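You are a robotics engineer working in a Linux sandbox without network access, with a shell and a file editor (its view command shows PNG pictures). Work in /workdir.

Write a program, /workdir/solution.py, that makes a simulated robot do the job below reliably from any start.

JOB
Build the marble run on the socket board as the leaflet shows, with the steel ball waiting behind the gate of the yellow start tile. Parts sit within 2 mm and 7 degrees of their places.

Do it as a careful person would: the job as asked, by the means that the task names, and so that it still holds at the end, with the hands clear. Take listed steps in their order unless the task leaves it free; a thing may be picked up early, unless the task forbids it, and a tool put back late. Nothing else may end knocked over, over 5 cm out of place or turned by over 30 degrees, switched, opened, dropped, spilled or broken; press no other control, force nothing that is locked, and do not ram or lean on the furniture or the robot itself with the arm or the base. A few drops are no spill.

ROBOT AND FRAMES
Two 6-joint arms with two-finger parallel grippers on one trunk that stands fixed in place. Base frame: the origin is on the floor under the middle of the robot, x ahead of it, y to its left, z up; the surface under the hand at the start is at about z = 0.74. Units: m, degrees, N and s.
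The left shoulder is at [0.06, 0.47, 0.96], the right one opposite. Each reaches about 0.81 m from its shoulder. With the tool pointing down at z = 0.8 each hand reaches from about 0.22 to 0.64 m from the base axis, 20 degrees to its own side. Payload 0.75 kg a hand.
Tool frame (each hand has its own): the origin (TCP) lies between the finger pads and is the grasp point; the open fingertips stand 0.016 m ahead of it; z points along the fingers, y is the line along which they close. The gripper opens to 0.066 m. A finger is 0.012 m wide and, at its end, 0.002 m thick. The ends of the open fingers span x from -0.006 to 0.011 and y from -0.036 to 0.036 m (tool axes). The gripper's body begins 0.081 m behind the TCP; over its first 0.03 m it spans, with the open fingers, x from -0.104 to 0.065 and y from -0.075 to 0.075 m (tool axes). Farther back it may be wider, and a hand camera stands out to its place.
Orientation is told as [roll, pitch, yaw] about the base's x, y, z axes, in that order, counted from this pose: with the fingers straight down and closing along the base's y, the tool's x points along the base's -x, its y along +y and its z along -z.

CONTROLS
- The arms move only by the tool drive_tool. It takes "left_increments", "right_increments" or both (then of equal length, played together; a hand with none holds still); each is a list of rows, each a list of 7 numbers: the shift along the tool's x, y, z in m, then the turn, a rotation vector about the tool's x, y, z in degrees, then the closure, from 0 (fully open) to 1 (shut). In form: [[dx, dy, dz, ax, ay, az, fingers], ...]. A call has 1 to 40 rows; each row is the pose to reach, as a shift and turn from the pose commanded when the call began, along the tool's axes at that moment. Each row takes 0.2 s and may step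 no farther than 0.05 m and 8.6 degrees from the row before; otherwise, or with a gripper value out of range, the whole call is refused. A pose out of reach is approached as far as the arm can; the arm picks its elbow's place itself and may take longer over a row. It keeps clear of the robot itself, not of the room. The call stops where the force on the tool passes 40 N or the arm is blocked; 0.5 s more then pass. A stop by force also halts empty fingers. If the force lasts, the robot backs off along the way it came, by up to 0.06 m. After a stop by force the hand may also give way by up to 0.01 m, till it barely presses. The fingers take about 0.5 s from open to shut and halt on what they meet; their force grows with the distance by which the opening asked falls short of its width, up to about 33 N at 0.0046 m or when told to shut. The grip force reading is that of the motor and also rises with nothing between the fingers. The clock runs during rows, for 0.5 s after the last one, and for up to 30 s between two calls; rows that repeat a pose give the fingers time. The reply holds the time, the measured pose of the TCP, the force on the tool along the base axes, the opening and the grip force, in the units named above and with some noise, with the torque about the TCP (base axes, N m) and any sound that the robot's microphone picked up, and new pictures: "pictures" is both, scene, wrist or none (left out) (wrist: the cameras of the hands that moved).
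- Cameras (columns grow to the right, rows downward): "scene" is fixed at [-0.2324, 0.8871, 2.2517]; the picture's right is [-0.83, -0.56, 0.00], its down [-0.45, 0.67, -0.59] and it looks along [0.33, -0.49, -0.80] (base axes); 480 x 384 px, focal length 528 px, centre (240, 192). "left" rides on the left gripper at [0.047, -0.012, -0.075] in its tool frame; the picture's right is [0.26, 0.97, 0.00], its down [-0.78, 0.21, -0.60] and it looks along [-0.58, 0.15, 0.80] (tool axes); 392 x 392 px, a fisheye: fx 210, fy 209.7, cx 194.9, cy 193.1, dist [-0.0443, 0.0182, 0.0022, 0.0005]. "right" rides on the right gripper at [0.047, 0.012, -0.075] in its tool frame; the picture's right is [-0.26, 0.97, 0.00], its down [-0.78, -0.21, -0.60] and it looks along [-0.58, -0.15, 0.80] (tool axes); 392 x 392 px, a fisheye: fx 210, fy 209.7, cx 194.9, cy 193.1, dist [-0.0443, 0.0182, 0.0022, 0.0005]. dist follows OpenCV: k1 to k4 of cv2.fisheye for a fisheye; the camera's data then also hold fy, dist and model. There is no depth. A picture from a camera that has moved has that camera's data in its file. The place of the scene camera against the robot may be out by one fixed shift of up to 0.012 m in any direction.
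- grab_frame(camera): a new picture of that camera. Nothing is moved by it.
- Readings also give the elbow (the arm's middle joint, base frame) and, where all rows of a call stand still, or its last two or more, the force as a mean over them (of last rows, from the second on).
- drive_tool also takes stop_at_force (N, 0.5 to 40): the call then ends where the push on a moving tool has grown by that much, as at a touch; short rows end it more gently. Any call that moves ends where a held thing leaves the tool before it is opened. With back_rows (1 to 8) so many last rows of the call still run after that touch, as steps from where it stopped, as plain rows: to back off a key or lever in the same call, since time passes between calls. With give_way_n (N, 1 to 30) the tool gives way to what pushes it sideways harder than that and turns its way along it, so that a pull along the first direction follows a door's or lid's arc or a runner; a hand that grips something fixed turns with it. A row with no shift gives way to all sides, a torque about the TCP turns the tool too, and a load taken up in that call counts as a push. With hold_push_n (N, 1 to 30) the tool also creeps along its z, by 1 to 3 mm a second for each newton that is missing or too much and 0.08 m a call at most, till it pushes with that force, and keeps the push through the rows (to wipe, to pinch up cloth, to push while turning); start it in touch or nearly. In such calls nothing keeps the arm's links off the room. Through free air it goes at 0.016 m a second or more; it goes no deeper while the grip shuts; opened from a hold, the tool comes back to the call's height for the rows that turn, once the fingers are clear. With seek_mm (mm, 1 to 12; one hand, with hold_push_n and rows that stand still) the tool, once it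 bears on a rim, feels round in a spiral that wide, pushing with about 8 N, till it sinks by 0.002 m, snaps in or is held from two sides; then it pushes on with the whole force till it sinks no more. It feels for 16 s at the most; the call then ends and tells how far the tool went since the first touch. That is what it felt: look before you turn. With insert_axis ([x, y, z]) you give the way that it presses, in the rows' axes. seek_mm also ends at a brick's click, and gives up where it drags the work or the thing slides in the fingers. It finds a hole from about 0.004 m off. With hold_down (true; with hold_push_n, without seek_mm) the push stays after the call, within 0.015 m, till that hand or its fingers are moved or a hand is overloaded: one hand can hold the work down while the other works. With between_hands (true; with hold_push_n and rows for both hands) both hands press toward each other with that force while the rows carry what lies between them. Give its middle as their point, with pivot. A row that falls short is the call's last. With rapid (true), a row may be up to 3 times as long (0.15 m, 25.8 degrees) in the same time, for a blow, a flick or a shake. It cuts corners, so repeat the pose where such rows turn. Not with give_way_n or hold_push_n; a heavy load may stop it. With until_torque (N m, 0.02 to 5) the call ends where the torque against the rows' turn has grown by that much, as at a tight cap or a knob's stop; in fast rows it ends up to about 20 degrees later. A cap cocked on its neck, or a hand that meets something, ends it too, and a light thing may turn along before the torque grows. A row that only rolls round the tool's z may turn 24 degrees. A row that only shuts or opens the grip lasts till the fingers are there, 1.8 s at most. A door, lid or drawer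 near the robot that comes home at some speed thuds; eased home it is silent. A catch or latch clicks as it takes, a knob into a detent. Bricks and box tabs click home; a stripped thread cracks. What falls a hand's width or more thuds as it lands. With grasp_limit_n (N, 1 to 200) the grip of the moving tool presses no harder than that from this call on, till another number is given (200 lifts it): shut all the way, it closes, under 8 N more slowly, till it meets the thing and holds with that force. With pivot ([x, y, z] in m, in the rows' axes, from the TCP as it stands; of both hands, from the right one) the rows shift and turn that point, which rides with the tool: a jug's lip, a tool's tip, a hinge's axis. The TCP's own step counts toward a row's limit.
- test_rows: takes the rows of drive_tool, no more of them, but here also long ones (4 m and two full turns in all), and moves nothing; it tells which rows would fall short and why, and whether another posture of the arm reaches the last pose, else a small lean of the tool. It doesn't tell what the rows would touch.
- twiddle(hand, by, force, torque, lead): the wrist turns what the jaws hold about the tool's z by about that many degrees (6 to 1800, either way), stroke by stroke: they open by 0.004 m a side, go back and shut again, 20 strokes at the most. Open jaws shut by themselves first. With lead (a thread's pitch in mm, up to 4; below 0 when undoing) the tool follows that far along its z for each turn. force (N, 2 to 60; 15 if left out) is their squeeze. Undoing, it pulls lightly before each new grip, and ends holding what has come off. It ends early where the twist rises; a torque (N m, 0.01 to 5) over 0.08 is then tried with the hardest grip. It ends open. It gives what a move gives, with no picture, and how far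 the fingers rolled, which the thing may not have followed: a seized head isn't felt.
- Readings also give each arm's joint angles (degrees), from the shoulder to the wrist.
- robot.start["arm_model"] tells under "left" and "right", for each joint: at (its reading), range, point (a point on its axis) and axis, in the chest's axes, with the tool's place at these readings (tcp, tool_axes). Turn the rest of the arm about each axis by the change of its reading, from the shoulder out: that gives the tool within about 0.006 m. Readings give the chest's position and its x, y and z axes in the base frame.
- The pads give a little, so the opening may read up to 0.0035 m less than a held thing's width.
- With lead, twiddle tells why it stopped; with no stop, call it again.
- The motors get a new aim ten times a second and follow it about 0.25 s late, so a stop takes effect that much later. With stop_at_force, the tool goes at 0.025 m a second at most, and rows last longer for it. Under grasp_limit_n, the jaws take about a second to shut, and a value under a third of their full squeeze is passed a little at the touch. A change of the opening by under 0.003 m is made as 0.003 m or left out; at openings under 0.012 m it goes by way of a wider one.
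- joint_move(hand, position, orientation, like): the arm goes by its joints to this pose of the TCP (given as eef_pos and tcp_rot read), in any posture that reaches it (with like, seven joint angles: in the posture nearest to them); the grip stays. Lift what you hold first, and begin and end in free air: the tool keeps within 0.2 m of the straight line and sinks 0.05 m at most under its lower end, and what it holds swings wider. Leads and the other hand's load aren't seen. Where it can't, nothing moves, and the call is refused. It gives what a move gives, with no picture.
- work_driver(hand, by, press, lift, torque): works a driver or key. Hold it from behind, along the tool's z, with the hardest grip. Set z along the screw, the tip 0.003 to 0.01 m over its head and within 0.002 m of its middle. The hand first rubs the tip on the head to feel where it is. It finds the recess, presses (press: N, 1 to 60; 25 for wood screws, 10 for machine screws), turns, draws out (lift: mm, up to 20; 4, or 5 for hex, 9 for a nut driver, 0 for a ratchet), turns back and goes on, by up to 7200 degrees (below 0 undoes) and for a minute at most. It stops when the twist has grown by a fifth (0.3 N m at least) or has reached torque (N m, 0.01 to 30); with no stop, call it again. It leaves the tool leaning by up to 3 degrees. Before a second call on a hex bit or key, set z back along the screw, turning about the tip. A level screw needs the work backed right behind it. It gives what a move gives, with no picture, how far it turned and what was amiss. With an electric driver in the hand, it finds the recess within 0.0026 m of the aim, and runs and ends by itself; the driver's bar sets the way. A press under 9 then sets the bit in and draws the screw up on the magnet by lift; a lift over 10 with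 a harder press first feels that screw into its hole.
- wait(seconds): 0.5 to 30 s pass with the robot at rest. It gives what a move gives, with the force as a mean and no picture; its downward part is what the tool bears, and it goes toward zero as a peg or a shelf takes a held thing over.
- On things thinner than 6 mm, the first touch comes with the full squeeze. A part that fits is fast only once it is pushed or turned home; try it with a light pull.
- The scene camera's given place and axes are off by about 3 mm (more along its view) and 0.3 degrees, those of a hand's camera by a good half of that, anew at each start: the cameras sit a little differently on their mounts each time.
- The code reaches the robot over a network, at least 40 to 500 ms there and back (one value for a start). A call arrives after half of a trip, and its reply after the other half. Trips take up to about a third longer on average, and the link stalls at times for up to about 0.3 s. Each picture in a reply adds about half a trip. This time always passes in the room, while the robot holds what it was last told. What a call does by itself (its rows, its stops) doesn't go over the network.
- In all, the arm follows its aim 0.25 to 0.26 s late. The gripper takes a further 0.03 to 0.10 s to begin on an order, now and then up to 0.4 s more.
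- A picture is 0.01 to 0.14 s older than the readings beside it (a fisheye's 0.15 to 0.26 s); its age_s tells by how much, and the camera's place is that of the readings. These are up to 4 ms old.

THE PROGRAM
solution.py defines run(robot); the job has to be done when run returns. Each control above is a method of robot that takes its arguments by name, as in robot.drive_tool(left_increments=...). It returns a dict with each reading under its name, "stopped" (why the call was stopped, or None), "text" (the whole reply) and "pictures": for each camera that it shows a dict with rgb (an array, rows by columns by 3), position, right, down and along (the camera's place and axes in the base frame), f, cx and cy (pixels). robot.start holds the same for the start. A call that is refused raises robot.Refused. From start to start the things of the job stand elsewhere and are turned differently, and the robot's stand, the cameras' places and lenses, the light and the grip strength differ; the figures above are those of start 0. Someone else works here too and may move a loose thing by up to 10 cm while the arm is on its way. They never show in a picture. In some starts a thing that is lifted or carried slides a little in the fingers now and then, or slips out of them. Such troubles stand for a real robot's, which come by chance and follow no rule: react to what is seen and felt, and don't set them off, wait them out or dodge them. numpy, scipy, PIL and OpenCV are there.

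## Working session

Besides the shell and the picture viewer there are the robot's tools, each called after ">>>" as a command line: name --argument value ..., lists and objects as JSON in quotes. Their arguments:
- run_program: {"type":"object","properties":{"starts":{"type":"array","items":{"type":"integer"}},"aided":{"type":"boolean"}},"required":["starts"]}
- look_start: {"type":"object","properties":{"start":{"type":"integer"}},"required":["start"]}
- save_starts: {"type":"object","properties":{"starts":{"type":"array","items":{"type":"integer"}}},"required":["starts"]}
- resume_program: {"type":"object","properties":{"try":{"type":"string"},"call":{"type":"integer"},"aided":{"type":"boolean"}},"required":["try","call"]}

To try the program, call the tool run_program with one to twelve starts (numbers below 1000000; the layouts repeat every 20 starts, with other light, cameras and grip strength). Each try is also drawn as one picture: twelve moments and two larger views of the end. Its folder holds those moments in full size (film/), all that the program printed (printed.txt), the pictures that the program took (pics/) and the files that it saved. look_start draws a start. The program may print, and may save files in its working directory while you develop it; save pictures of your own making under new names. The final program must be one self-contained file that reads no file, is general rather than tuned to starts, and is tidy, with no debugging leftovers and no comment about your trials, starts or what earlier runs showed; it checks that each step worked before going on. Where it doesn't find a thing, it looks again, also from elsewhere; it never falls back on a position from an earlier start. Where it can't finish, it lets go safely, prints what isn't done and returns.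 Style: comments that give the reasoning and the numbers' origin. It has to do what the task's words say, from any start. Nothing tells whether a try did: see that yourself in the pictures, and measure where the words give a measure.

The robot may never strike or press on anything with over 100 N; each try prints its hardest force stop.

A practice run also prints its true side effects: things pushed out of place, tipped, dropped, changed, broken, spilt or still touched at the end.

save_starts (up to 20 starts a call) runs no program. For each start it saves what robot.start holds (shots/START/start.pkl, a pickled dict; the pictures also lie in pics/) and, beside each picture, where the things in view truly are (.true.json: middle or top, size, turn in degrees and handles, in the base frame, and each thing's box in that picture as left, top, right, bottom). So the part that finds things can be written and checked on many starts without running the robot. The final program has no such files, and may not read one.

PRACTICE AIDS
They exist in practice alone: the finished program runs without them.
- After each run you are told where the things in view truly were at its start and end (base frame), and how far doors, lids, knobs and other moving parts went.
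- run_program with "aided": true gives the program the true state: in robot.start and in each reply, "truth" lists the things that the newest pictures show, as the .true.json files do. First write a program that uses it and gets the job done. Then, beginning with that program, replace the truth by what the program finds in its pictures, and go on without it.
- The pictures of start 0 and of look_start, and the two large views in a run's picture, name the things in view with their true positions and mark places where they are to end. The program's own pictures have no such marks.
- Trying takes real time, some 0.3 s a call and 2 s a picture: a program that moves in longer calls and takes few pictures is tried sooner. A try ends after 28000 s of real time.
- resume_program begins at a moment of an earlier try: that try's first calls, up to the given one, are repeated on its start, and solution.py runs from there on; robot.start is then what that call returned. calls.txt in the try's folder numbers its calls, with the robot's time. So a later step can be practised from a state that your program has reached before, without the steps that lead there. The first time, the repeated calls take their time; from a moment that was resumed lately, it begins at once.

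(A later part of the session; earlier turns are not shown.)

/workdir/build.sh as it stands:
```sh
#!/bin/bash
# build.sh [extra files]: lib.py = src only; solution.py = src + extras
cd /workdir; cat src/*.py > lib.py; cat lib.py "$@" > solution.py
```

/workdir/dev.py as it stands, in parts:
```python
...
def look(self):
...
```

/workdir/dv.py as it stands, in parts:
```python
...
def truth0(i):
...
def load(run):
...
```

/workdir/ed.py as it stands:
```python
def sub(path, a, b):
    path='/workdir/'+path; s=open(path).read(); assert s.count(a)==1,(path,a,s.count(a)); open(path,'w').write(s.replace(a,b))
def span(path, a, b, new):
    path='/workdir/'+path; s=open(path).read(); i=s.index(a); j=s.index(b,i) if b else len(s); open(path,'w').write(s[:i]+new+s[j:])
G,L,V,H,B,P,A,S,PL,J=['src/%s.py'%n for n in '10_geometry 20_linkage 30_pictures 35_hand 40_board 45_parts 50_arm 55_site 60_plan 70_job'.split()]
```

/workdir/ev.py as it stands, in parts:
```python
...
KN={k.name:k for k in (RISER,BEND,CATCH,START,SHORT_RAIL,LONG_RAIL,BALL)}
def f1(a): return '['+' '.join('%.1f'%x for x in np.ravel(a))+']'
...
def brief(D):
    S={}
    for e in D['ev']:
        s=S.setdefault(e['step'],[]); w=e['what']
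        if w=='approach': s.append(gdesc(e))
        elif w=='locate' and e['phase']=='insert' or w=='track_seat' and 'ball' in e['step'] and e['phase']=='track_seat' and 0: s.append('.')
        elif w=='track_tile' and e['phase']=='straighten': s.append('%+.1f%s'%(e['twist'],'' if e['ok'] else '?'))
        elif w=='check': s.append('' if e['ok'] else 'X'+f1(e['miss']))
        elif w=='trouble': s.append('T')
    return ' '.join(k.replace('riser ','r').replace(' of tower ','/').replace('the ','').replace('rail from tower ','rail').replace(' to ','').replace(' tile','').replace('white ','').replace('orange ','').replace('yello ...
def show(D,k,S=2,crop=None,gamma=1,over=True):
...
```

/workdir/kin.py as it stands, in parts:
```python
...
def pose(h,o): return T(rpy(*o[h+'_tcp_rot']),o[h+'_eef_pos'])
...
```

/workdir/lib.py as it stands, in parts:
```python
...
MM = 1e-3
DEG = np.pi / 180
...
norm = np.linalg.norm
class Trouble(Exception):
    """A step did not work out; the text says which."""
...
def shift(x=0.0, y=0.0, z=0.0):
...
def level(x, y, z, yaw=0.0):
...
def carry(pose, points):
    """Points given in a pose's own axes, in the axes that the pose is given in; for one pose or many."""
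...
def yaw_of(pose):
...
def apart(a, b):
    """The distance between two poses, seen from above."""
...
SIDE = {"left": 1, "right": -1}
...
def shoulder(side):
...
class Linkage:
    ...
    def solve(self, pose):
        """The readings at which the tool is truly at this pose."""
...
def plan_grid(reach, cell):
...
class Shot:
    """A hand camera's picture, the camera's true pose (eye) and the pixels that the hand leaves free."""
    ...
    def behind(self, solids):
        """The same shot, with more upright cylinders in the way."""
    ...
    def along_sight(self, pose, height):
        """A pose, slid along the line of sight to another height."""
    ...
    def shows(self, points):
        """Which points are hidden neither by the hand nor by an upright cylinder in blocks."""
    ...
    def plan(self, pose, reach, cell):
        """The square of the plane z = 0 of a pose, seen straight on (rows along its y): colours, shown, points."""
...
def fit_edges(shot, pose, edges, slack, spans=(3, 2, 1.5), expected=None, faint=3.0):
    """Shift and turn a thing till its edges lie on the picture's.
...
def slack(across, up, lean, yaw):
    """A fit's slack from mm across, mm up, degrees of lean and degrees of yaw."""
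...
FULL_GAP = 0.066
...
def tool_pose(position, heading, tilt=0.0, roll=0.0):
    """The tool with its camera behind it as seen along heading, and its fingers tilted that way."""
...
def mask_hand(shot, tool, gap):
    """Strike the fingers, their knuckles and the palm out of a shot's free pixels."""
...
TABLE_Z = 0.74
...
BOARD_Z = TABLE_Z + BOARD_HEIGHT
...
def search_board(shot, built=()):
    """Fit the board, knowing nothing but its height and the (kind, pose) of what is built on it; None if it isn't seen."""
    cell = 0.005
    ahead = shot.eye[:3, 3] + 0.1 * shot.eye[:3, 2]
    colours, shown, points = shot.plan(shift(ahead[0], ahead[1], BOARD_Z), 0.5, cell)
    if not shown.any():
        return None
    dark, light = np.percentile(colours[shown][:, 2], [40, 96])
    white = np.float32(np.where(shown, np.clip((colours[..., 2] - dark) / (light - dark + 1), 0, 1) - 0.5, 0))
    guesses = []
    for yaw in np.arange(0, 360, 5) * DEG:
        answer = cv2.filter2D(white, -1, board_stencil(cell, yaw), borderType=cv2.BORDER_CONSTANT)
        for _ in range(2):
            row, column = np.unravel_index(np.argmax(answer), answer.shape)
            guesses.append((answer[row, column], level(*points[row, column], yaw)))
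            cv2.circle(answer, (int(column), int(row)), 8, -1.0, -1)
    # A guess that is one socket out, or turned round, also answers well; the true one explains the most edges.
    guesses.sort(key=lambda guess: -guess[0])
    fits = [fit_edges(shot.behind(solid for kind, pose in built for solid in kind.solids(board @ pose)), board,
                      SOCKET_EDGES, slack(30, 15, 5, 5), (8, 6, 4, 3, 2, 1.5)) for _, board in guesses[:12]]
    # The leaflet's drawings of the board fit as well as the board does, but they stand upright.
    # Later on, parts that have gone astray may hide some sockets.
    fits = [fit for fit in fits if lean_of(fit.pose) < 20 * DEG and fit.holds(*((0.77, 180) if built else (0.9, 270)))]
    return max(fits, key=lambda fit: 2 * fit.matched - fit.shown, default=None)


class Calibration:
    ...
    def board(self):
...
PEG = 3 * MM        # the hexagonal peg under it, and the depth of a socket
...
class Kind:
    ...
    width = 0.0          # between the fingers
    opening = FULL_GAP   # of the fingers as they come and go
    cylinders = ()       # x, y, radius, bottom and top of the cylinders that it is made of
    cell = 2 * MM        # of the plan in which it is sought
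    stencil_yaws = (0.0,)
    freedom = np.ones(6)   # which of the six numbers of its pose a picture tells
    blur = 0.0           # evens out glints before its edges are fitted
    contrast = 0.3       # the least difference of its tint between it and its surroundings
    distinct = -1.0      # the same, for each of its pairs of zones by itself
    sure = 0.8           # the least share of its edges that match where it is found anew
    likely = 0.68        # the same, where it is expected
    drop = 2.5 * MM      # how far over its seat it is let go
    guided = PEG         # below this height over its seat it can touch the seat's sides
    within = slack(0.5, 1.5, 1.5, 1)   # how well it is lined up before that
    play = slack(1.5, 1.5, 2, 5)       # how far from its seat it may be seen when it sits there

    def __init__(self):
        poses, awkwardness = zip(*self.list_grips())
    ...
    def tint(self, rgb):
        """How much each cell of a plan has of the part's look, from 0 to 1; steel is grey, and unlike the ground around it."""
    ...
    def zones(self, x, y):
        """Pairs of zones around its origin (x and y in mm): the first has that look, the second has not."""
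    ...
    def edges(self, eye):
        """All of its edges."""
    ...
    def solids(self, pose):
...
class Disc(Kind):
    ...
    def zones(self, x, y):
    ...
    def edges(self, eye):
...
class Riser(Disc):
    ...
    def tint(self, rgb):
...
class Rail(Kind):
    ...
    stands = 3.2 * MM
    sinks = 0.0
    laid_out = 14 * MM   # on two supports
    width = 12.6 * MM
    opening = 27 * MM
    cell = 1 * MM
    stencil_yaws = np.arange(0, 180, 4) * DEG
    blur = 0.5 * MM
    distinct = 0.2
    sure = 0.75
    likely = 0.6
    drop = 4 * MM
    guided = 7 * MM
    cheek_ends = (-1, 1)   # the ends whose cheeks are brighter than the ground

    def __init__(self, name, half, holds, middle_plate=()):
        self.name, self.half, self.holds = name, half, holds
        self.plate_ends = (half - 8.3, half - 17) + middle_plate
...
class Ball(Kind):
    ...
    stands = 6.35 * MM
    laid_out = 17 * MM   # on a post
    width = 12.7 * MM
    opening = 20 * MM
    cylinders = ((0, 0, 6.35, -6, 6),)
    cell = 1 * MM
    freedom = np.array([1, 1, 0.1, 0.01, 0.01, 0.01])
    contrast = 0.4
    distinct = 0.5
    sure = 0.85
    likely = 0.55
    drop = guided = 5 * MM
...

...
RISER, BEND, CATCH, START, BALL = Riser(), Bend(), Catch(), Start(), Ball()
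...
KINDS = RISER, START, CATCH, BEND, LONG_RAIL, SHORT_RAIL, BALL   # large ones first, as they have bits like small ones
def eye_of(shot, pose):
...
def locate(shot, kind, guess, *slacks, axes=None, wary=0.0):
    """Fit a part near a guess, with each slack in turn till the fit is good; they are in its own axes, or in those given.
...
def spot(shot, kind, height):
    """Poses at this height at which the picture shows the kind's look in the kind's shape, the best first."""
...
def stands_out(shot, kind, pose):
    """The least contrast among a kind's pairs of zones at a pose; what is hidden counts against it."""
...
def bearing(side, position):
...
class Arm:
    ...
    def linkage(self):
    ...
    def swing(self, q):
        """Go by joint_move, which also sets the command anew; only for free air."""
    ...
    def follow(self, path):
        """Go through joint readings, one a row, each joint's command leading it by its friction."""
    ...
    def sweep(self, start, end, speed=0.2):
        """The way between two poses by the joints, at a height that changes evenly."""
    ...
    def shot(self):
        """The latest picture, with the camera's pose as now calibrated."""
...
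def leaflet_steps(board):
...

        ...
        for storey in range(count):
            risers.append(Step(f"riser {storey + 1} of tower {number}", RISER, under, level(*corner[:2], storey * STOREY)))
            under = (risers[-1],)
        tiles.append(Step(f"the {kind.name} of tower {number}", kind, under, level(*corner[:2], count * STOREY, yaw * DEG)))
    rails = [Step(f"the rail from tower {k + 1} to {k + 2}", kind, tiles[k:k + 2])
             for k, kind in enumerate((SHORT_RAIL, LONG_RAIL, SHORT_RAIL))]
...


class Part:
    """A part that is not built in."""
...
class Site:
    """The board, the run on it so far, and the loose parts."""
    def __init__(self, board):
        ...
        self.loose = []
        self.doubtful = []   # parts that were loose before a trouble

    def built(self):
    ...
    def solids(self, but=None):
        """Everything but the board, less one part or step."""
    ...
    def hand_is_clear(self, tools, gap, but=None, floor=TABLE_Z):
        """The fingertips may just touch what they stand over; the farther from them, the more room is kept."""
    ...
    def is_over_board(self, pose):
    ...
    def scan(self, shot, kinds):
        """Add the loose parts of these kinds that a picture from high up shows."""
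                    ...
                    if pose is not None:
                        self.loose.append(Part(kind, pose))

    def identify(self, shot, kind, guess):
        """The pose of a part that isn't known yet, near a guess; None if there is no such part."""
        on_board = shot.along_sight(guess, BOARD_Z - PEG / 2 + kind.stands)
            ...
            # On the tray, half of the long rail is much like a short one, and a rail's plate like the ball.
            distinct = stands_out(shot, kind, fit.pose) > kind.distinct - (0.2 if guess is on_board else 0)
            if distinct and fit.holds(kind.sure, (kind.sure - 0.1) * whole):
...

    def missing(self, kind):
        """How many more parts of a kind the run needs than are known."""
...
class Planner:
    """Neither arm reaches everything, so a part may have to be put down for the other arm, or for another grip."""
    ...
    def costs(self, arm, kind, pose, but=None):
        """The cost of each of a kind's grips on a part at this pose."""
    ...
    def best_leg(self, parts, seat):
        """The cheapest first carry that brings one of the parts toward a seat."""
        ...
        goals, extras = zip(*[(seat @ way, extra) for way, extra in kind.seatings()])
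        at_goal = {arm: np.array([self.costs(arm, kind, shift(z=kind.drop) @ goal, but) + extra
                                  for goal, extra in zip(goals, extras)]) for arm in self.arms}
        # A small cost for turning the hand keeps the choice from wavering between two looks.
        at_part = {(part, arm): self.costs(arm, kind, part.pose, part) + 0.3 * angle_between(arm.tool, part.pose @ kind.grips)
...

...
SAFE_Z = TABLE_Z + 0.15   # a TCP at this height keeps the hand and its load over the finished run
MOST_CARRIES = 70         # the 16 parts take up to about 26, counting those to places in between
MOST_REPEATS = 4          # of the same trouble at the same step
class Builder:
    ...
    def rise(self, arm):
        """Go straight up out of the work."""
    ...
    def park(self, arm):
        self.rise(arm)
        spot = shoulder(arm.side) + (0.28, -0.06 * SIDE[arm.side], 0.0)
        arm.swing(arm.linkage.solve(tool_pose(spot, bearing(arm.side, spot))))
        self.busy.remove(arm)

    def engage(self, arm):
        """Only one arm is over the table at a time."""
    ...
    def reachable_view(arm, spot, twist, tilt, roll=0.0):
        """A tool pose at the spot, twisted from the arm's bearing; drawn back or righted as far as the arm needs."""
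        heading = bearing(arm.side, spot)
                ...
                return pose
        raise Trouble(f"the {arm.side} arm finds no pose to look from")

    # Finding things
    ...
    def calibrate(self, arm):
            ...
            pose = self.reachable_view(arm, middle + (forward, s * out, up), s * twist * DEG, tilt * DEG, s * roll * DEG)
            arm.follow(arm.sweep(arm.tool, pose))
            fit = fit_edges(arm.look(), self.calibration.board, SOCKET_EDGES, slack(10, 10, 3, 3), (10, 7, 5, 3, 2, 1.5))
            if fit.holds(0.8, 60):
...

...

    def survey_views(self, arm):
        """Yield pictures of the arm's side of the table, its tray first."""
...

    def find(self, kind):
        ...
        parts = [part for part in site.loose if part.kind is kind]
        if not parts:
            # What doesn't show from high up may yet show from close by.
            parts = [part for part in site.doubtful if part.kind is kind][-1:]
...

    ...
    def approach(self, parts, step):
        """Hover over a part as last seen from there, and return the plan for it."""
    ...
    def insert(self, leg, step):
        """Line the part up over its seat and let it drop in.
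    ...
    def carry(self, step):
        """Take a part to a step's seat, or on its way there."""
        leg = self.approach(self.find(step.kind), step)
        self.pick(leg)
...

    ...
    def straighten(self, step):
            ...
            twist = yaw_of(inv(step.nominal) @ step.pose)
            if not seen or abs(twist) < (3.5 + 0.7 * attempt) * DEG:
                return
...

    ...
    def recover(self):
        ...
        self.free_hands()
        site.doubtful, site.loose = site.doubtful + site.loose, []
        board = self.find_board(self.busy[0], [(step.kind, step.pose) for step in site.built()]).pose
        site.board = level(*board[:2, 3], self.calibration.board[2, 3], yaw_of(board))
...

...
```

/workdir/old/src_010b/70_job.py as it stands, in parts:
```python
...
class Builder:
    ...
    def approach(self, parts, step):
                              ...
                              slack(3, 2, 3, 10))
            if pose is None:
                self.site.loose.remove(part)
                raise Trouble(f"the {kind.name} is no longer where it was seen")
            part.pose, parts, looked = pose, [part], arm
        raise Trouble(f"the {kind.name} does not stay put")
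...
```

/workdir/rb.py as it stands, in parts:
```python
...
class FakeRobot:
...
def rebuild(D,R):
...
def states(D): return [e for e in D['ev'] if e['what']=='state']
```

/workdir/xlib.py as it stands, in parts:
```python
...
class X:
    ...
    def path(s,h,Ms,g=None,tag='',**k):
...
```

```bash
cd /workdir && export OMP_NUM_THREADS=1 OPENBLAS_NUM_THREADS=1; cat > t32.py <<'EOF'
from rb import *
D=load(sys.argv[1]); kind=KN[sys.argv[2]]
for k in map(int,sys.argv[3].split(',')):
    R=dict(states(D)[0]); e=[e for e in D['ev'] if e['what']=='scan' and e['shot']==k][0]; R.update({a:e[a] for a in('board','built','loose')})
    b=rebuild(D,R); S=b.site; S.loose=[p for p in S.loose if p.kind is not kind]; shot=mk(D['shots'][k])
    for g in itertools.islice(spot(shot.behind(S.solids()),kind,TABLE_Z+kind.laid_out),15):
        ob=shot.along_sight(g,BOARD_Z-PEG/2+kind.stands); on=S.is_over_board(ob); gg=ob if on else g
        if not on and len(sys.argv)>4: continue
        f=locate(shot.behind(S.solids()),kind,gg,slack(4,6,10,2))
        print(k,f1(gg[:3,3]*1e3),'yaw %.0f'%(yaw_of(gg)/DEG),on,'%d/%d'%(f.matched,f.shown),f1(f.pose[:3,3]*1e3),'stands %.2f'%stands_out(shot,kind,f.pose),S.identify(shot,kind,g) is not None)
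        reach=kind.size+30; colours,shown,_=shot.plan(f.pose@shift(z=kind.face),reach*MM,kind.cell); tint=kind.tint(colours)
        print('    ',f1([100*(np.where(shown,tint,0)[i].mean()-np.where(shown,tint,1)[o].mean()) for i,o in kind.zones(*plan_grid(reach,kind.cell/MM))]))
        if on: cv2.imwrite('v/a.png',cv2.resize(np.concatenate([colours[...,::-1],np.dstack([tint*255*shown]*3)],1),None,fx=3,fy=3))
EOF
python3 t32.py 022_start104 'long track rail' 144,137,145 b
```

```text
144 [532.6 95.3 757.7] yaw 96 True 81/100 [530.4 96.4 765.0] stands -0.43 False
     [22.1 33.6 33.6 -2.6 16.5 -43.2]
137 [537.7 37.0 757.7] yaw 96 True 30/39 [535.4 39.3 763.6] stands -0.02 False
     [2.8 -2.0 81.8 37.6 55.8 24.2][ WARN:0@1.951] global loadsave.cpp:1063 imwrite_ Unsupported depth image for selected encoder is fallbacked to CV_8U.
```

```bash
cd /workdir && export OMP_NUM_THREADS=1 OPENBLAS_NUM_THREADS=1; cat > t33.py <<'EOF'
from rb import *
b=Builder(FakeRobot()); arm=b.arms[1]
for gap in (0.066,0.02):
  for tilt,z in((10,0.906),(0,0.906),(-10,0.906)):
    tool=tool_pose((0.45,0.2,z),0,tilt*DEG); s=Shot(arm.picture,tool@arm.mount); mask_hand(s,tool,gap)
    print('gap',gap,'tilt',tilt,'z',z,'eye',f1((s.eye[:3,3]-tool[:3,3])*1e3))
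    for dx in np.arange(0.24,-0.2,-0.03):
        row=''
        for dy in np.arange(0.24,-0.25,-0.02):
            P=level(0.45+dx,0.2+dy,0.743,0); E=BEND.edges(eye_of(s,P)); f=s.shows(carry(P,E.points)).mean()
            row+='#' if f>0.9 else '+' if f>0.72 else '.'
        print('%+.2f'%dx,row)
EOF
python3 t33.py; python3 - <<'EOF'
import sys; sys.path.insert(0,'/workdir')
from rb import *
P=[]
for i in range(20):
    TT=truth0(i); B=[t for t in TT if 'board' in t['name']][0]
    R=np.array([t['centre'] for t in TT if 'riser' in t['name'] and 'tray' not in t['name']]); O=np.array([t['centre'] for t in TT if t['name'] in KN and 'riser' not in t['name']])
    print(i,'board',f1(np.array(B['centre'][:2])*100),'risers',f1(R.min(0)[:2]*100),f1(R.max(0)[:2]*100),'others',f1(O.min(0)[:2]*100),f1(O.max(0)[:2]*100),[(t['name'],f1(np.array(t['centre'])*100),f1(np.array(t['size'])*100)) for t in TT if t['name'] not in KN and not any(w in t['name'] for w in('tray','board','key'))])
EOF
```

```text
gap 0.066 tilt 10 z 0.906 eye [-59.3 -12.0 65.7]
+0.24 ....+############........
+0.21 .....+##########+........
+0.18 ......+#########.........
+0.15 .......+#######+.........
+0.12 ........#######..........
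+0.09 +++.....+#####++...+++###
+0.06 #####+++########+########
+0.03 ########################+
+0.00 ######################++.
-0.03 ####################++...
-0.06 +############++..+.......
-0.09 ...+++###++..............
-0.12 .........................
-0.15 .........................
-0.18 .........................
gap 0.066 tilt 0 z 0.906 eye [-47.0 -12.0 75.0]
+0.24 ...+#############+.......
+0.21 ....+############........
+0.18 .....+##########+........
+0.15 ......+#########.........
+0.12 .......+#######+.........
+0.09 ........+######..........
+0.06 ++......+#####++....+++++
+0.03 #####+++########++#######
+0.00 ########################+
-0.03 ######################++.
-0.06 ####################++...
-0.09 #############++..........
-0.12 .+++######+..............
-0.15 .........................
-0.18 .........................
gap 0.066 tilt -10 z 0.906 eye [-33.3 -12.0 82.0]
+0.24 ...##############+.......
+0.21 ....#############+.......
+0.18 ....+###########+........
+0.15 .....+##########+........
+0.12 ......+#########.........
+0.09 .......+#######+.........
+0.06 ........+#####+..........
+0.03 ++......+#####++....+++++
+0.00 ######++#######++########
-0.03 ########################+
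-0.06 #######################+.
-0.09 #####################+...
-0.12 ##############+++++......
-0.15 ##########++.............
-0.18 ...++++++................
gap 0.02 tilt 10 z 0.906 eye [-59.3 -12.0 65.7]
+0.24 .........###.............
+0.21 .........+##.............
+0.18 ..........##.............
+0.15 ..........++.............
+0.12 ...........+.............
+0.09 +###+++....++..++##++++##
+0.06 ########++###############
+0.03 ########################+
+0.00 ######################++.
-0.03 ####################++...
-0.06 +############++..+.......
-0.09 ...+++###++..............
-0.12 .........................
-0.15 .........................
-0.18 .........................
gap 0.02 tilt 0 z 0.906 eye [-47.0 -12.0 75.0]
+0.24 ........+###+............
+0.21 .........###+............
+0.18 .........+##.............
+0.15 ..........##.............
+0.12 ..........+#.............
+0.09 ...........+.............
+0.06 ++++++.....++...+++++++++
+0.03 ########+++##+###########
+0.00 ########################+
-0.03 ######################++.
-0.06 ####################++...
-0.09 #############++..........
-0.12 .+++######+..............
-0.15 .........................
-0.18 .........................
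gap 0.02 tilt -10 z 0.906 eye [-33.3 -12.0 82.0]
+0.24 ........####+............
+0.21 ........+###+............
+0.18 .........###+............
+0.15 .........+##+............
+0.12 ..........##.............
+0.09 ..........+#.............
+0.06 ...........+.............
+0.03 +++++++....++...+++++++++
+0.00 #########++##############
-0.03 ########################+
-0.06 #######################+.
-0.09 #####################+...
-0.12 ##############+++++......
-0.15 ##########++.............
-0.18 ...++++++................
0 board [48.9 2.6] risers [35.2 32.1] [59.1 42.3] others [34.2 -36.1] [55.2 -24.9] []
1 board [54.1 -1.2] risers [40.2 24.3] [64.1 38.6] others [39.5 -38.9] [60.5 -27.8] []
2 board [55.6 0.5] risers [40.0 24.3] [61.8 35.9] others [38.8 -40.7] [59.7 -29.5] []
3 board [55.7 11.0] risers [40.1 34.3] [61.8 48.7] others [38.8 -29.7] [59.8 -18.7] []
4 board [49.5 9.7] risers [35.2 35.4] [58.7 45.9] others [34.2 -30.4] [55.4 -18.2] []
5 board [44.2 0.1] risers [30.2 27.1] [51.8 35.9] others [29.5 -38.9] [50.4 -27.8] []
6 board [49.8 9.3] risers [35.2 37.1] [58.1 48.8] others [36.6 -32.3] [57.5 -19.5] []
7 board [50.5 2.9] risers [35.2 32.1] [56.8 43.2] others [34.2 -35.2] [55.3 -23.6] []
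8 board [51.2 7.2] risers [35.2 33.9] [58.3 48.9] others [36.4 -29.9] [57.2 -19.1] []
9 board [45.5 -2.9] risers [30.2 23.8] [53.1 35.9] others [29.9 -40.1] [50.8 -29.2] []
10 board [52.0 4.1] risers [35.2 28.8] [56.8 40.9] others [36.3 -33.3] [57.1 -22.4] []
11 board [45.0 0.4] risers [30.2 27.1] [53.1 37.3] others [31.6 -39.6] [52.7 -28.0] []
12 board [44.7 5.9] risers [30.2 32.1] [51.8 40.9] others [28.5 -36.2] [49.7 -24.4] []
13 board [45.0 -2.0] risers [30.2 25.1] [53.8 38.4] others [32.2 -40.1] [53.1 -29.0] []
14 board [54.8 0.7] risers [40.2 27.1] [61.8 35.9] others [40.8 -38.4] [61.8 -27.3] []
15 board [43.9 1.3] risers [30.2 26.8] [53.6 39.2] others [30.4 -40.7] [51.3 -28.0] []
16 board [47.3 10.4] risers [30.2 37.1] [51.8 45.9] others [28.2 -31.5] [49.4 -18.3] []
17 board [49.3 -1.3] risers [35.2 27.1] [57.0 35.9] others [36.4 -41.4] [57.2 -29.1] []
18 board [44.2 8.2] risers [30.2 37.1] [51.8 45.9] others [31.4 -29.9] [52.2 -19.1] []
19 board [46.1 2.4] risers [30.2 29.7] [53.9 40.9] others [31.2 -35.2] [52.1 -24.2] []
```

```bash
cd /workdir && python3 - <<'EOF'
import cv2,numpy as np
ims=[cv2.imread(f'shots/{i}/pics/000_scene.png')[0:300,20:420] for i in range(20)]
ims=[cv2.resize(i,None,fx=0.8,fy=0.8,interpolation=cv2.INTER_AREA) for i in ims]
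cv2.imwrite('v/a.png',np.concatenate([np.concatenate(ims[r*5:r*5+5],1) for r in range(4)]))
EOF
```

```text
(no output)
```

View /workdir/v/a.png

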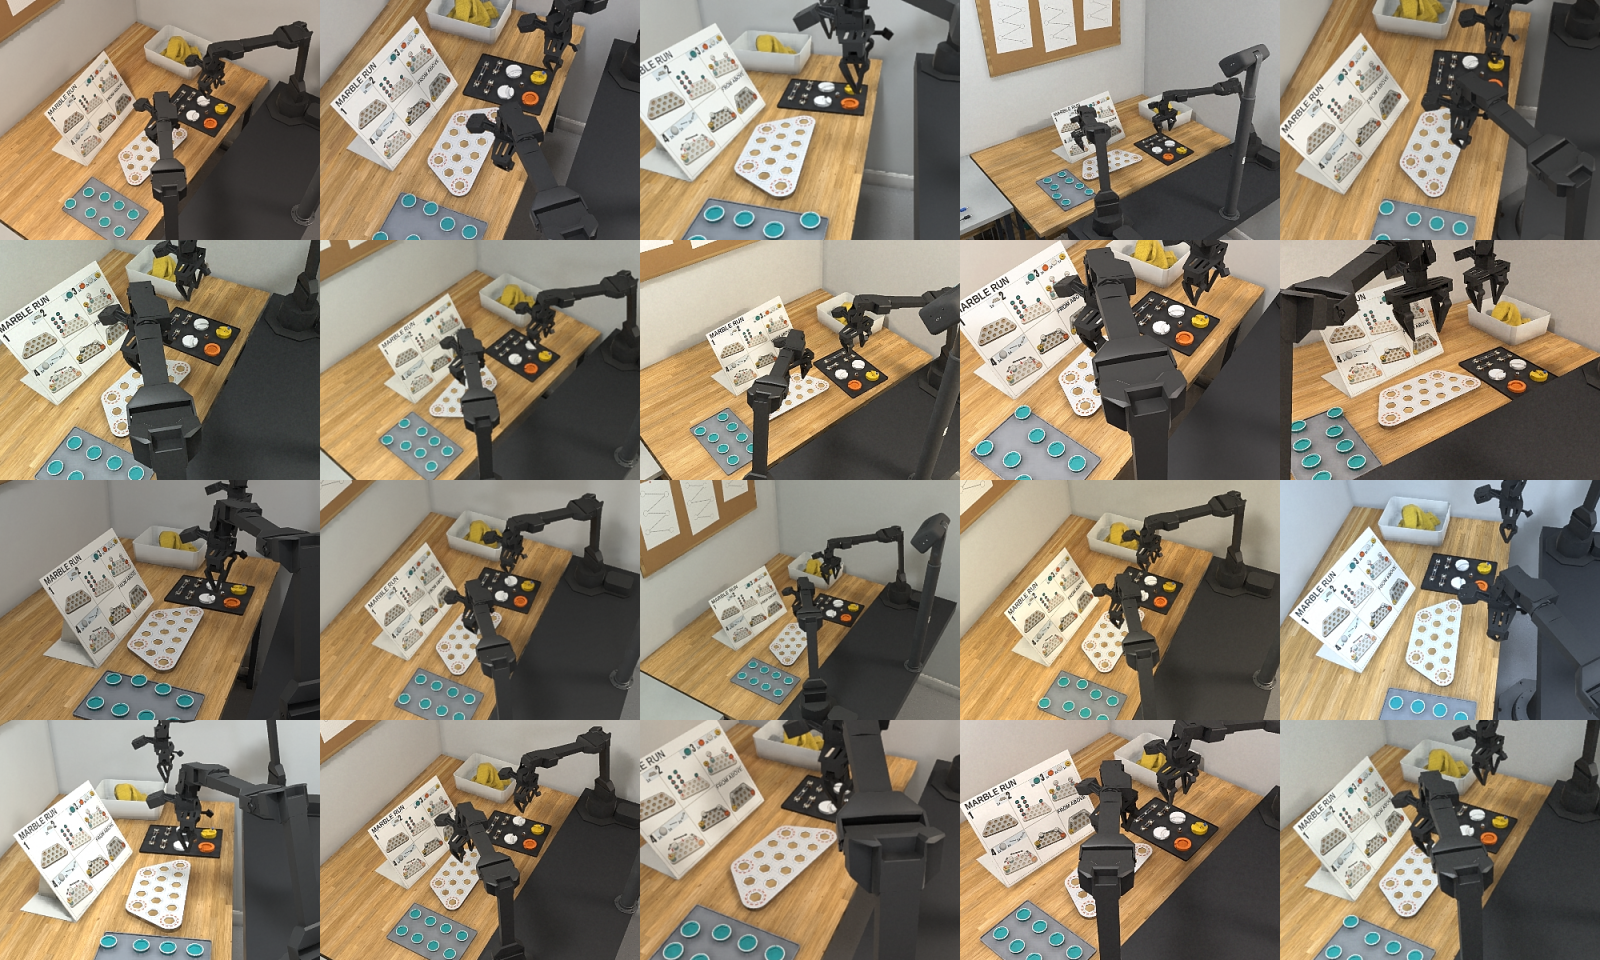

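```bash
cd /workdir && export OMP_NUM_THREADS=1 OPENBLAS_NUM_THREADS=1; cat > e2.py <<'EOF'
from ed import *
sub(P,'''    distinct = -1.0      # the same, for each of its pairs of zones by itself
''','''    distinct = -1, -1    # the same for each of its pairs of zones by itself, off the board and on it
''')
sub(P,'    distinct = 0.2\n','    distinct = 0.2, -1\n')
sub(P,'    distinct = 0.5\n','    distinct = 0.5, 0.3\n')
sub(S,'> kind.distinct - (0.2 if guess is on_board else 0)','> kind.distinct[guess is on_board]')
sub(S,'''        self.doubtful = []   # parts that were loose before a trouble
''','''        self.lost = []   # parts that were loose before a trouble and have not been seen again
''')
sub(S,'''                        self.loose.append(Part(kind, pose))
''','''                        self.loose.append(Part(kind, pose))
                        self.lost = [part for part in self.lost
                                     if part.kind is not kind or self.missing(kind) > 0 and apart(part.pose, pose) > 0.02]
''')
sub(J,'''        site.doubtful, site.loose = site.doubtful + site.loose, []
''','''        site.lost, site.loose = site.lost + site.loose, []
''')
span(J,'    def survey_views(self, arm):','        if not parts:\n            raise Trouble(f"no {kind.name} was found")','''    def survey_views(self, step):
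        """Yield pictures from high up: two of the tray of a step's part, then of all the table, the likeliest places first.

        The fingers leave a band of about 0.12 by 0.25 m free in each.  The trays stand 0.33 m to each side of the board.
        """
        site = self.site
        tray = [site.board[:2, 3] + (x, 0.33 if step.kind is RISER else -0.33) for x in (-0.09, 0.05)]
        likely = [part.pose[:2, 3] for part in site.lost if part.kind is step.kind]
        likely += [(site.board @ step.seat())[:2, 3]] * (step.tries > 0)
        table = itertools.product(site.board[0, 3] + np.arange(-0.24, 0.2, 0.1), np.arange(-0.5, 0.51, 0.2))
        for x, y in tray + sorted(table, key=lambda spot: norm(np.array(likely or tray) - spot, axis=1).min()):
            arm, spot = self.arms[int(y > 0)], np.array([x, y, BOARD_Z + 0.15])
            view = self.reachable_view(arm, spot, -bearing(arm.side, spot), 10 * DEG)
            if view is not None and site.hand_is_clear(view[None], FULL_GAP)[0]:
                self.engage(arm)
                self.rise(arm)
                arm.closure = 0.0
                arm.follow(arm.sweep(arm.tool, view))
                yield arm.look()

    def find(self, step):
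        """The loose parts for a step.  All that lies on their tray is noted, so that the fingers keep off it."""
        site, kind = self.site, step.kind
        if site.missing(kind) > 0:
            neighbours = [other for other in KINDS if (other is RISER) == (kind is RISER)]
            for number, shot in enumerate(self.survey_views(step)):
                site.scan(shot, neighbours)
                if all(site.missing(other) <= 0 for other in (neighbours if number < 1 else [kind])):
                    break
        parts = [part for part in site.loose if part.kind is kind]
        if not parts:
            # What doesn't show from high up may yet show from close by.
            parts = [part for part in site.lost if part.kind is kind][-1:]
            site.lost = [part for part in site.lost if part not in parts]
            site.loose += parts
''')
sub(J,'self.approach(self.find(step.kind), step)','self.approach(self.find(step), step)')
sub(J,'''        """A tool pose at the spot, twisted from the arm's bearing; drawn back or righted as far as the arm needs."""''',
'''        """A tool pose at the spot, twisted from the arm's bearing; drawn back or righted as the arm needs, or None."""''')
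sub(J,'''        raise Trouble(f"the {arm.side} arm finds no pose to look from")
''','''        return None
''')
sub(J,'''            arm.follow(arm.sweep(arm.tool, pose))
            fit = fit_edges(arm.look(), self.calibration.board''','''            if pose is None:
                continue
            arm.follow(arm.sweep(arm.tool, pose))
            fit = fit_edges(arm.look(), self.calibration.board''')
sub(J,'''        spot = shoulder(arm.side) + (0.28, -0.06 * SIDE[arm.side], 0.0)
        arm.swing(arm.linkage.solve(tool_pose(spot, bearing(arm.side, spot))))
''','''        spot = PARKING[arm.side]
        arm.swing(arm.linkage.solve(tool_pose(spot, bearing(arm.side, spot))))
''')
sub(J,'''MOST_CARRIES = 70 ''','''PARKING = {"left": (0.31, 0.59, 0.96), "right": (0.34, -0.41, 0.96)}   # clear of the other arm and of the view of the run
MOST_CARRIES = 70 ''')
sub(PL,'''        at_goal = {arm: np.array([self.costs(arm, kind, shift(z=kind.drop) @ goal, but) + extra
                                  for goal, extra in zip(goals, extras)]) for arm in self.arms}
''','''        # At the seat, where half a millimetre counts, an awkward posture weighs twice.
        at_goal = {arm: 2 * np.array([self.costs(arm, kind, shift(z=kind.drop) @ goal, but) + extra
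                                      for goal, extra in zip(goals, extras)]) for arm in self.arms}
''')
sub(J,'abs(twist) < (3.5 + 0.7 * attempt) * DEG','abs(twist) < (4.5 + 0.5 * attempt) * DEG')
EOF
python3 e2.py && ./build.sh dev.py && cat > t34.py <<'EOF'
# the whole plan for each layout
from rb import *
b=Builder(FakeRobot())
for i in map(int,sys.argv[1].split(',')):
    TT=truth0(i); T=[t for t in TT if 'board' in t['name']][0]
    b.site=S=Site(level(T['centre'][0],T['centre'][1],0.756,T['yaw']*DEG)); b.planner=P=Planner(S,b.arms); out=[]
    S.loose=[Part(KN[t['name']],level(*t['centre'][:2],TABLE_Z+KN[t['name']].laid_out,t['yaw']*DEG)) for t in TT if t['name'] in KN]
    for x in S.steps:
        seat=S.board@x.seat(); parts=[p for p in S.loose if p.kind is x.kind]; o=''
        for _ in range(4):
            if not parts: break
            try: leg=P.best_leg(parts,seat)
            except Trouble: o+='NONE'; break
            tool=leg.goal@leg.grip; o+='%s%.0f'%(leg.arm.side[0].upper(),np.degrees(np.arccos(-tool[2,2])))
            if leg.final: S.loose.remove(leg.part); break
            leg.part.pose=leg.goal; parts=[leg.part]
        out.append(x.name.replace('riser ','r').replace(' of tower ','/').replace('the ','').replace('rail from tower ','R').replace(' to ','').replace(' tile','').replace('white ','').replace('orange ','').replace('yellow ','').replace(' behind gate','')+':'+o)
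        x.pose=x.seat()
    print('%2d'%i,' '.join(out),flush=True)
EOF
(timeout 550 python3 t34.py 0,1,2,3,4,5,6,7,8,9 > o1.txt &  timeout 550 python3 t34.py 10,11,12,13,14,15,16,17,18,19 > o2.txt; wait); cat o1.txt o2.txt; python3 t32.py 022_start104 'long track rail' 144 b
```

```text
 0 r1/3:L0R20 r1/2:L15 r2/2:L15 r3/2:L15 r1/1:L0 r2/1:L0 r3/1:L0 r4/1:L0 bend/3:R20 bend/2:R0L15 catch/4:R0 start/1:R0L10 R23:R39 R34:R9 R12:R10L4 ball:
 1 r1/2:L25 r2/2:L25 r3/2:L25 r1/3:L0R25 r1/1:L0 r2/1:L0 r3/1:L0 r4/1:L0 bend/2:R5L25 bend/3:R25 start/1:R5L10 catch/4:R0 R23:R38 R12:R10L11 R34:R9 ball:
 2 r1/3:L0R30 r1/2:L25 r2/2:L25 r3/2:L25 r1/1:L0 r2/1:L0 r3/1:L0 r4/1:L0 bend/3:R30 bend/2:R10L25 catch/4:R0 start/1:R10L10 R23:R37 R34:R19 R12:R15L32 ball:
 3 r1/3:L40 r1/2:L15 r2/2:L15 r3/2:L15 r1/1:L0 r2/1:L0 r3/1:L0 r4/1:L5 bend/3:R15L40 bend/2:R15L15 catch/4:R15 start/1:R15L0 R34:R34 R23:R25L23 R12:R25L1 ball:
 4 r1/3:L30 r1/2:L5 r2/2:L5 r3/2:L5 r1/1:L0 r2/1:L0 r3/1:L0 r4/1:L5 bend/3:R30 bend/2:R5L10 catch/4:R0 start/1:R5L0 R23:R10L17 R34:R19 R12:R10L9 ball:
 5 r1/2:L10 r2/2:L10 r3/2:L10 r1/3:L0R0 r1/1:L0 r2/1:L0 r3/1:L0 r4/1:L0 bend/2:R0L10 bend/3:R0 start/1:R0L0 catch/4:R0 R23:R24 R12:R5L4 R34:R9 ball:
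 6 r1/1:L0R30 r2/1:L0R30 r3/1:L0R30 r4/1:L0R30 r1/2:L15 r2/2:L15 r3/2:L15 r1/3:L0 start/1:R0R30 bend/2:R15 catch/4:R0L5 bend/3:R0L5 R12:R26 R23:R33 R34:R5L4 ball:
 7 r1/3:L0R20 r1/2:L15 r2/2:L15 r3/2:L15 r1/1:L0 r2/1:L0 r3/1:L0 r4/1:L0 bend/3:R20 bend/2:R0L15 catch/4:R0 start/1:R0L10 R23:R38 R34:R9 R12:R15L1 ball:
 8 r1/3:L0R30 r1/2:L10 r2/2:L10 r3/2:L10 r1/1:L0 r2/1:L0 r3/1:L0 r4/1:L0 bend/3:R30 bend/2:R0L10 catch/4:R5 start/1:R0L5 R23:R5L22 R34:R29 R12:R25L9 ball:
 9 r1/2:L15 r2/2:L15 r3/2:L15 r1/3:L5R5 r1/1:L0 r2/1:L0 r3/1:L0 r4/1:L0 bend/2:R0L15 bend/3:R10 start/1:R0L5 catch/4:R0 R23:R29 R12:R0L4 R34:R9 ball:
10 r1/3:L0R30 r1/2:L15 r2/2:L15 r3/2:L15 r1/1:L0 r2/1:L0 r3/1:L0 r4/1:L0 bend/3:R30 bend/2:R0L15 catch/4:R0 start/1:R0L15 R23:R37 R34:R14 R12:R15L1 ball:
11 r1/2:L10 r2/2:L10 r3/2:L10 r1/3:L0R5 r1/1:L0 r2/1:L0 r3/1:L0 r4/1:L0 bend/2:R0L10 bend/3:R5 start/1:R0L0 catch/4:R0 R23:R34 R12:R0L9 R34:R9 ball:
12 r1/3:L30 r1/2:L0 r2/2:L0 r3/2:L0 r1/1:L0 r2/1:L0 r3/1:L0 r4/1:L0 bend/3:R20 bend/2:R0L5 catch/4:R0 start/1:R0L5 R23:R36 R34:R9 R12:R0L14 ball:
13 r1/2:L10 r2/2:L10 r3/2:L10 r1/3:L0R5 r1/1:L0 r2/1:L0 r3/1:L0 r4/1:L0 bend/2:R0L10 bend/3:R0 start/1:R0L0 catch/4:R0 R23:R29 R12:R0L4 R34:R9 ball:
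14 r1/3:L0R30 r1/2:L25 r2/2:L25 r3/2:L25 r1/1:L0 r2/1:L0 r3/1:L0 r4/1:L0 bend/3:R30 bend/2:R10L25 catch/4:R0 start/1:R5L10 R23:R37 R34:R14 R12:R15L9 ball:
15 r1/3:L0R10 r1/2:L0 r2/2:L0 r3/2:L0 r1/1:L0 r2/1:L0 r3/1:L0 r4/1:L0 bend/3:R10 bend/2:R0L0 catch/4:R0 start/1:R0L0 R23:R30 R34:R9 R12:R0L9 ball:
16 r1/3:L25 r1/2:L0 r2/2:L0 r3/2:L0 r1/1:L0 r2/1:L0 r3/1:L0 r4/1:L0 bend/3:R30 catch/4:R0 bend/2:R5L5 start/1:R0L0 R34:R24 R23:R5L11 R12:R5L9 ball:
17 r1/2:L25 r2/2:L25 r3/2:L25 r1/3:L0R10 r1/1:L0 r2/1:L0 r3/1:L0 r4/1:L0 bend/2:R0L25 bend/3:R10 start/1:R0L10 catch/4:R0 R23:R34 R12:R0L6 R34:R9 ball:
18 r1/3:L25 r1/2:L0 r2/2:L0 r3/2:L0 r1/1:L0 r2/1:L0 r3/1:L0 r4/1:L0 bend/3:R25 catch/4:R0 bend/2:R0L0 start/1:R0L0 R34:R9 R23:R38 R12:R0L9 ball:
19 r1/3:L0R15 r1/2:L10 r2/2:L5 r3/2:L10 r1/1:L0 r2/1:L0 r3/1:L0 r4/1:L0 bend/3:R15 bend/2:R0L10 catch/4:R0 start/1:R0L0 R23:R39 R34:R9 R12:R5L9 ball:
144 [532.6 95.3 757.7] yaw 96 True 81/100 [530.4 96.4 765.0] stands -0.43 True
     [22.1 33.6 33.6 -2.6 16.5 -43.2][ WARN:0@1.990] global loadsave.cpp:1063 imwrite_ Unsupported depth image for selected encoder is fallbacked to CV_8U.
```

```bash
cd /workdir && export OMP_NUM_THREADS=1 OPENBLAS_NUM_THREADS=1; cat > t35.py <<'EOF'
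from rb import *
b=Builder(FakeRobot())
for i in (15,3):
    TT=truth0(i); T=[t for t in TT if 'board' in t['name']][0]
    b.site=S=Site(level(T['centre'][0],T['centre'][1],0.756,T['yaw']*DEG))
    for x in (S.board[0,3]+np.arange(-0.24,0.2,0.1))[::-1]:
        o=[]
        for y in np.arange(-0.5,0.51,0.2)[::-1]:
            arm,spot=b.arms[int(y>0)],np.array([x,y,BOARD_Z+0.15]); v=b.reachable_view(arm,spot,-bearing(arm.side,spot),10*DEG)
            o.append('      none     ' if v is None else '%s%4.0f%4.0f t%2.0f '%(' ' if S.hand_is_clear(v[None],FULL_GAP)[0] else 'X',v[0,3]*100,v[1,3]*100,np.degrees(np.arccos(-v[2,2]))))
        print('%.2f'%x,' '.join(o))
for a in b.arms: print(f1(a.linkage.solve(tool_pose(PARKING[a.side],bearing(a.side,PARKING[a.side])))/DEG))
EOF
python3 t35.py; cat res.py; python3 res.py 022_start110 'riser 4 of tower 1'
```

```text
0.60    60  50 t10  X  60  30 t10     55  13 t10     55 -13 t10  X  60 -30 t10     60 -50 t10 
0.50    50  50 t10     50  30 t10     50  10 t10     50 -10 t10     50 -30 t10     50 -50 t10 
0.40    40  50 t10     40  30 t10     40  10 t10     40 -10 t10     40 -30 t10     40 -50 t10 
0.30    30  50 t10     30  30 t10     30  10 t10     30 -10 t10     30 -30 t10     30 -50 t10 
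0.20    20  50 t10     20  30 t10     20  10 t10     20 -10 t10     20 -30 t10     20 -50 t10 
0.72    66  50 t10     64  32 t10     58  18 t10     58 -18 t10     64 -32 t10     66 -50 t10 
0.62    62  50 t10     62  30 t10     55  14 t10     55 -14 t10     62 -30 t10     62 -50 t10 
0.52    52  50 t10     52  30 t10     52  10 t10     52 -10 t10     52 -30 t10     52 -50 t10 
0.42    42  50 t10     42  30 t10     42  10 t10     42 -10 t10     42 -30 t10     42 -50 t10 
0.32    32  50 t10     32  30 t10     32  10 t10     32 -10 t10     32 -30 t10     32 -50 t10 
[12.1 -10.2 120.9 0.0 69.3 0.0]
[25.6 -11.9 122.6 0.0 69.3 -0.0]
# res.py RUN PATTERN [k]: write resume.py with the state at the k-th carry whose step matches
from ev import *
import base64, zlib
def plain(x):
    if isinstance(x,np.ndarray): return x.tolist()
    if isinstance(x,dict): return {k:plain(v) for k,v in x.items()}
    if isinstance(x,(list,tuple)): return [plain(v) for v in x]
    if isinstance(x,np.generic): return x.item()
    return x
D=load(sys.argv[1]); k=int(sys.argv[3]) if len(sys.argv)>3 else 0
S=[e for e in D['ev'] if e['what']=='state' and sys.argv[2] in e['step']]
if S: R=S[k]
else:
    R=dict([e for e in D['ev'] if e['what']=='build_in'][-1]); C=Calibration(); last=None; R['mounts']={}
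    for i,e in enumerate(D['shots']):
        if e['tag'][1]!='calibrate': continue
        side=e['side']; mount=R['mounts'][side]=[x['mount'] for x in D['shots'][i+1:] if x['side']==side][0]
        s=mk(e); s.eye=C.linkage[side].tool(e['q'])@mount
        f=search_board(s) if side!=last else fit_edges(s,C.board,SOCKET_EDGES,slack(10,10,3,3),(10,7,5,3,2,1.5)); last=side
        C.add(side,e['q'],f)
    R.update(faults={s:l.faults for s,l in C.linkage.items()},place=C.place,tries={},closure=dict(left=0,right=0),busy=[D['shots'][R['shot']]['side']],loose=[])
open('resume.py','w').write('RESUME[0]=%r\n'%base64.b64encode(zlib.compress(pickle.dumps(plain(R),2))).decode()); print('call',R['n'],R['step'])
call 487 riser 4 of tower 1
```

```bash
cd /workdir && export OMP_NUM_THREADS=1 OPENBLAS_NUM_THREADS=1; python3 - <<'EOF'
from ed import *
sub(J,"table = itertools.product(site.board[0, 3] + np.arange(-0.24, 0.2, 0.1), np.arange(-0.5, 0.51, 0.2))","table = itertools.product(np.arange(0.29, 0.6, 0.1), np.arange(-0.5, 0.51, 0.2))")
EOF
echo "ONLY[0]='riser 4'" >> resume.py; ./build.sh dev.py resume.py
```

```text
(no output)
```

>>> resume_program --try "022_start110" --call 487 --aided false

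```text
start 110: the program ran to its end; ended at 662 s after 49 calls; force stops 0; side effects: none; picture: runs/023_start110/film.png
truly, at the start (base frame, m): socket board middle [0.52, 0.041, 0.748], turned -89.0 degrees; teal riser middle [0.352, 0.409, 0.75], turned -83.0 degrees; teal riser middle [0.352, 0.321, 0.75], turned -101.0 degrees; teal riser middle [0.424, 0.409, 0.75], turned -70.0 degrees; teal riser middle [0.423, 0.297, 0.75], turned -49.0 degrees; teal riser middle [0.496, 0.409, 0.75], turned -106.0 degrees; teal riser middle [0.498, 0.288, 0.751], turned 94.0 degrees; teal riser middle [0.568, 0.409, 0.75], turned -95.0 degrees; teal riser middle [0.568, 0.307, 0.75], turned -155.0 degrees; yellow start tile middle [0.363, -0.333, 0.754], turned -15.0 degrees; white bend tile middle [0.457, -0.225, 0.751], turned 75.0 degrees; white bend tile middle [0.461, -0.333, 0.751], turned 10.0 degrees; orange catch tile middle [0.363, -0.225, 0.751], turned -125.0 degrees; short track rail middle [0.525, -0.226, 0.754], turned -90.0 degrees; long track rail middle [0.571, -0.278, 0.754], turned -90.0 degrees; short track rail middle [0.525, -0.33, 0.754], turned -90.0 degrees
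truly, at the end (base frame, m): socket board middle [0.52, 0.041, 0.748], turned -89.0 degrees; teal riser middle [0.465, 0.19, 0.76], turned -149.0 degrees; teal riser middle [0.465, 0.19, 0.79], turned -149.0 degrees; teal riser middle [0.465, 0.19, 0.78], turned -148.0 degrees; teal riser middle [0.465, 0.19, 0.77], turned -148.0 degrees; teal riser middle [0.575, -0.048, 0.76], turned -89.0 degrees; teal riser middle [0.57, 0.132, 0.76], turned 91.0 degrees; teal riser middle [0.571, 0.132, 0.78], turned -88.0 degrees; teal riser middle [0.571, 0.132, 0.77], turned -149.0 degrees; yellow start tile middle [0.363, -0.333, 0.754], turned -15.0 degrees; white bend tile middle [0.457, -0.225, 0.751], turned 75.0 degrees; white bend tile middle [0.461, -0.333, 0.751], turned 10.0 degrees; orange catch tile middle [0.363, -0.225, 0.751], turned -125.0 degrees; short track rail middle [0.525, -0.226, 0.754], turned -90.0 degrees; long track rail middle [0.571, -0.278, 0.754], turned -90.0 degrees; short track rail middle [0.525, -0.33, 0.754], turned -90.0 degrees
Not done: the white bend tile of tower 3; the white bend tile of tower 2; the orange catch tile of tower 4; the yellow start tile of tower 1; the rail from tower 2 to 3; the rail from tower 3 to 4; the rail from tower 1 to 2; the ball behind the gate
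clock 662 calls 536 shots 17
```

```bash
cd /workdir && export OMP_NUM_THREADS=1 OPENBLAS_NUM_THREADS=1; python3 res.py 022_start104 '2 to 3' 1; ./build.sh dev.py resume.py
```

```text
call 501 the rail from tower 2 to 3
```

>>> resume_program --try "022_start104" --call 501 --aided false

```text
start 104: the program ran to its end; ended at 1086 s after 186 calls; force stops 0; side effects: none; picture: runs/024_start104/film.png
truly, at the start (base frame, m): socket board middle [0.495, 0.097, 0.748], turned -96.0 degrees; teal riser middle [0.352, 0.459, 0.75], turned -83.0 degrees; teal riser middle [0.352, 0.371, 0.75], turned -101.0 degrees; teal riser middle [0.424, 0.459, 0.75], turned -70.0 degrees; teal riser middle [0.424, 0.371, 0.75], turned -87.0 degrees; teal riser middle [0.496, 0.459, 0.75], turned -106.0 degrees; teal riser middle [0.496, 0.371, 0.75], turned -78.0 degrees; teal riser middle [0.568, 0.459, 0.75], turned -95.0 degrees; teal riser middle [0.587, 0.354, 0.751], turned 14.0 degrees; yellow start tile middle [0.352, -0.304, 0.754], turned -9.0 degrees; white bend tile middle [0.435, -0.187, 0.751], turned 81.0 degrees; white bend tile middle [0.45, -0.294, 0.751], turned 16.0 degrees; orange catch tile middle [0.341, -0.197, 0.751], turned -119.0 degrees; short track rail middle [0.503, -0.183, 0.754], turned -84.0 degrees; long track rail middle [0.554, -0.23, 0.754], turned -84.0 degrees; short track rail middle [0.513, -0.286, 0.754], turned -84.0 degrees
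truly, at the end (base frame, m): socket board middle [0.495, 0.097, 0.748], turned -96.0 degrees; teal riser middle [0.461, 0.251, 0.77], turned -157.0 degrees; teal riser middle [0.461, 0.251, 0.76], turned -157.0 degrees; teal riser middle [0.557, 0.18, 0.76], turned -36.0 degrees; teal riser middle [0.558, 0.18, 0.78], turned -96.0 degrees; teal riser middle [0.558, 0.18, 0.77], turned -96.0 degrees; teal riser middle [0.46, 0.251, 0.78], turned -36.0 degrees; yellow start tile middle [0.46, 0.252, 0.803], turned -36.0 degrees; white bend tile middle [0.537, 0.001, 0.77], turned 25.0 degrees; white bend tile middle [0.558, 0.18, 0.79], turned 85.0 degrees; orange catch tile middle [0.427, -0.047, 0.76], turned -155.0 degrees; short track rail middle [0.509, 0.216, 0.796], turned -37.0 degrees; long track rail middle [0.548, 0.091, 0.781], turned -97.0 degrees; short track rail middle [0.481, -0.023, 0.766], turned 23.0 degrees; tile tray middle [0.442, -0.242, 0.746], turned -84.0 degrees; riser tray middle [0.46, 0.415, 0.744], turned -90.0 degrees
Trouble: no long track rail was found
clock 1086 calls 687 shots 55
```

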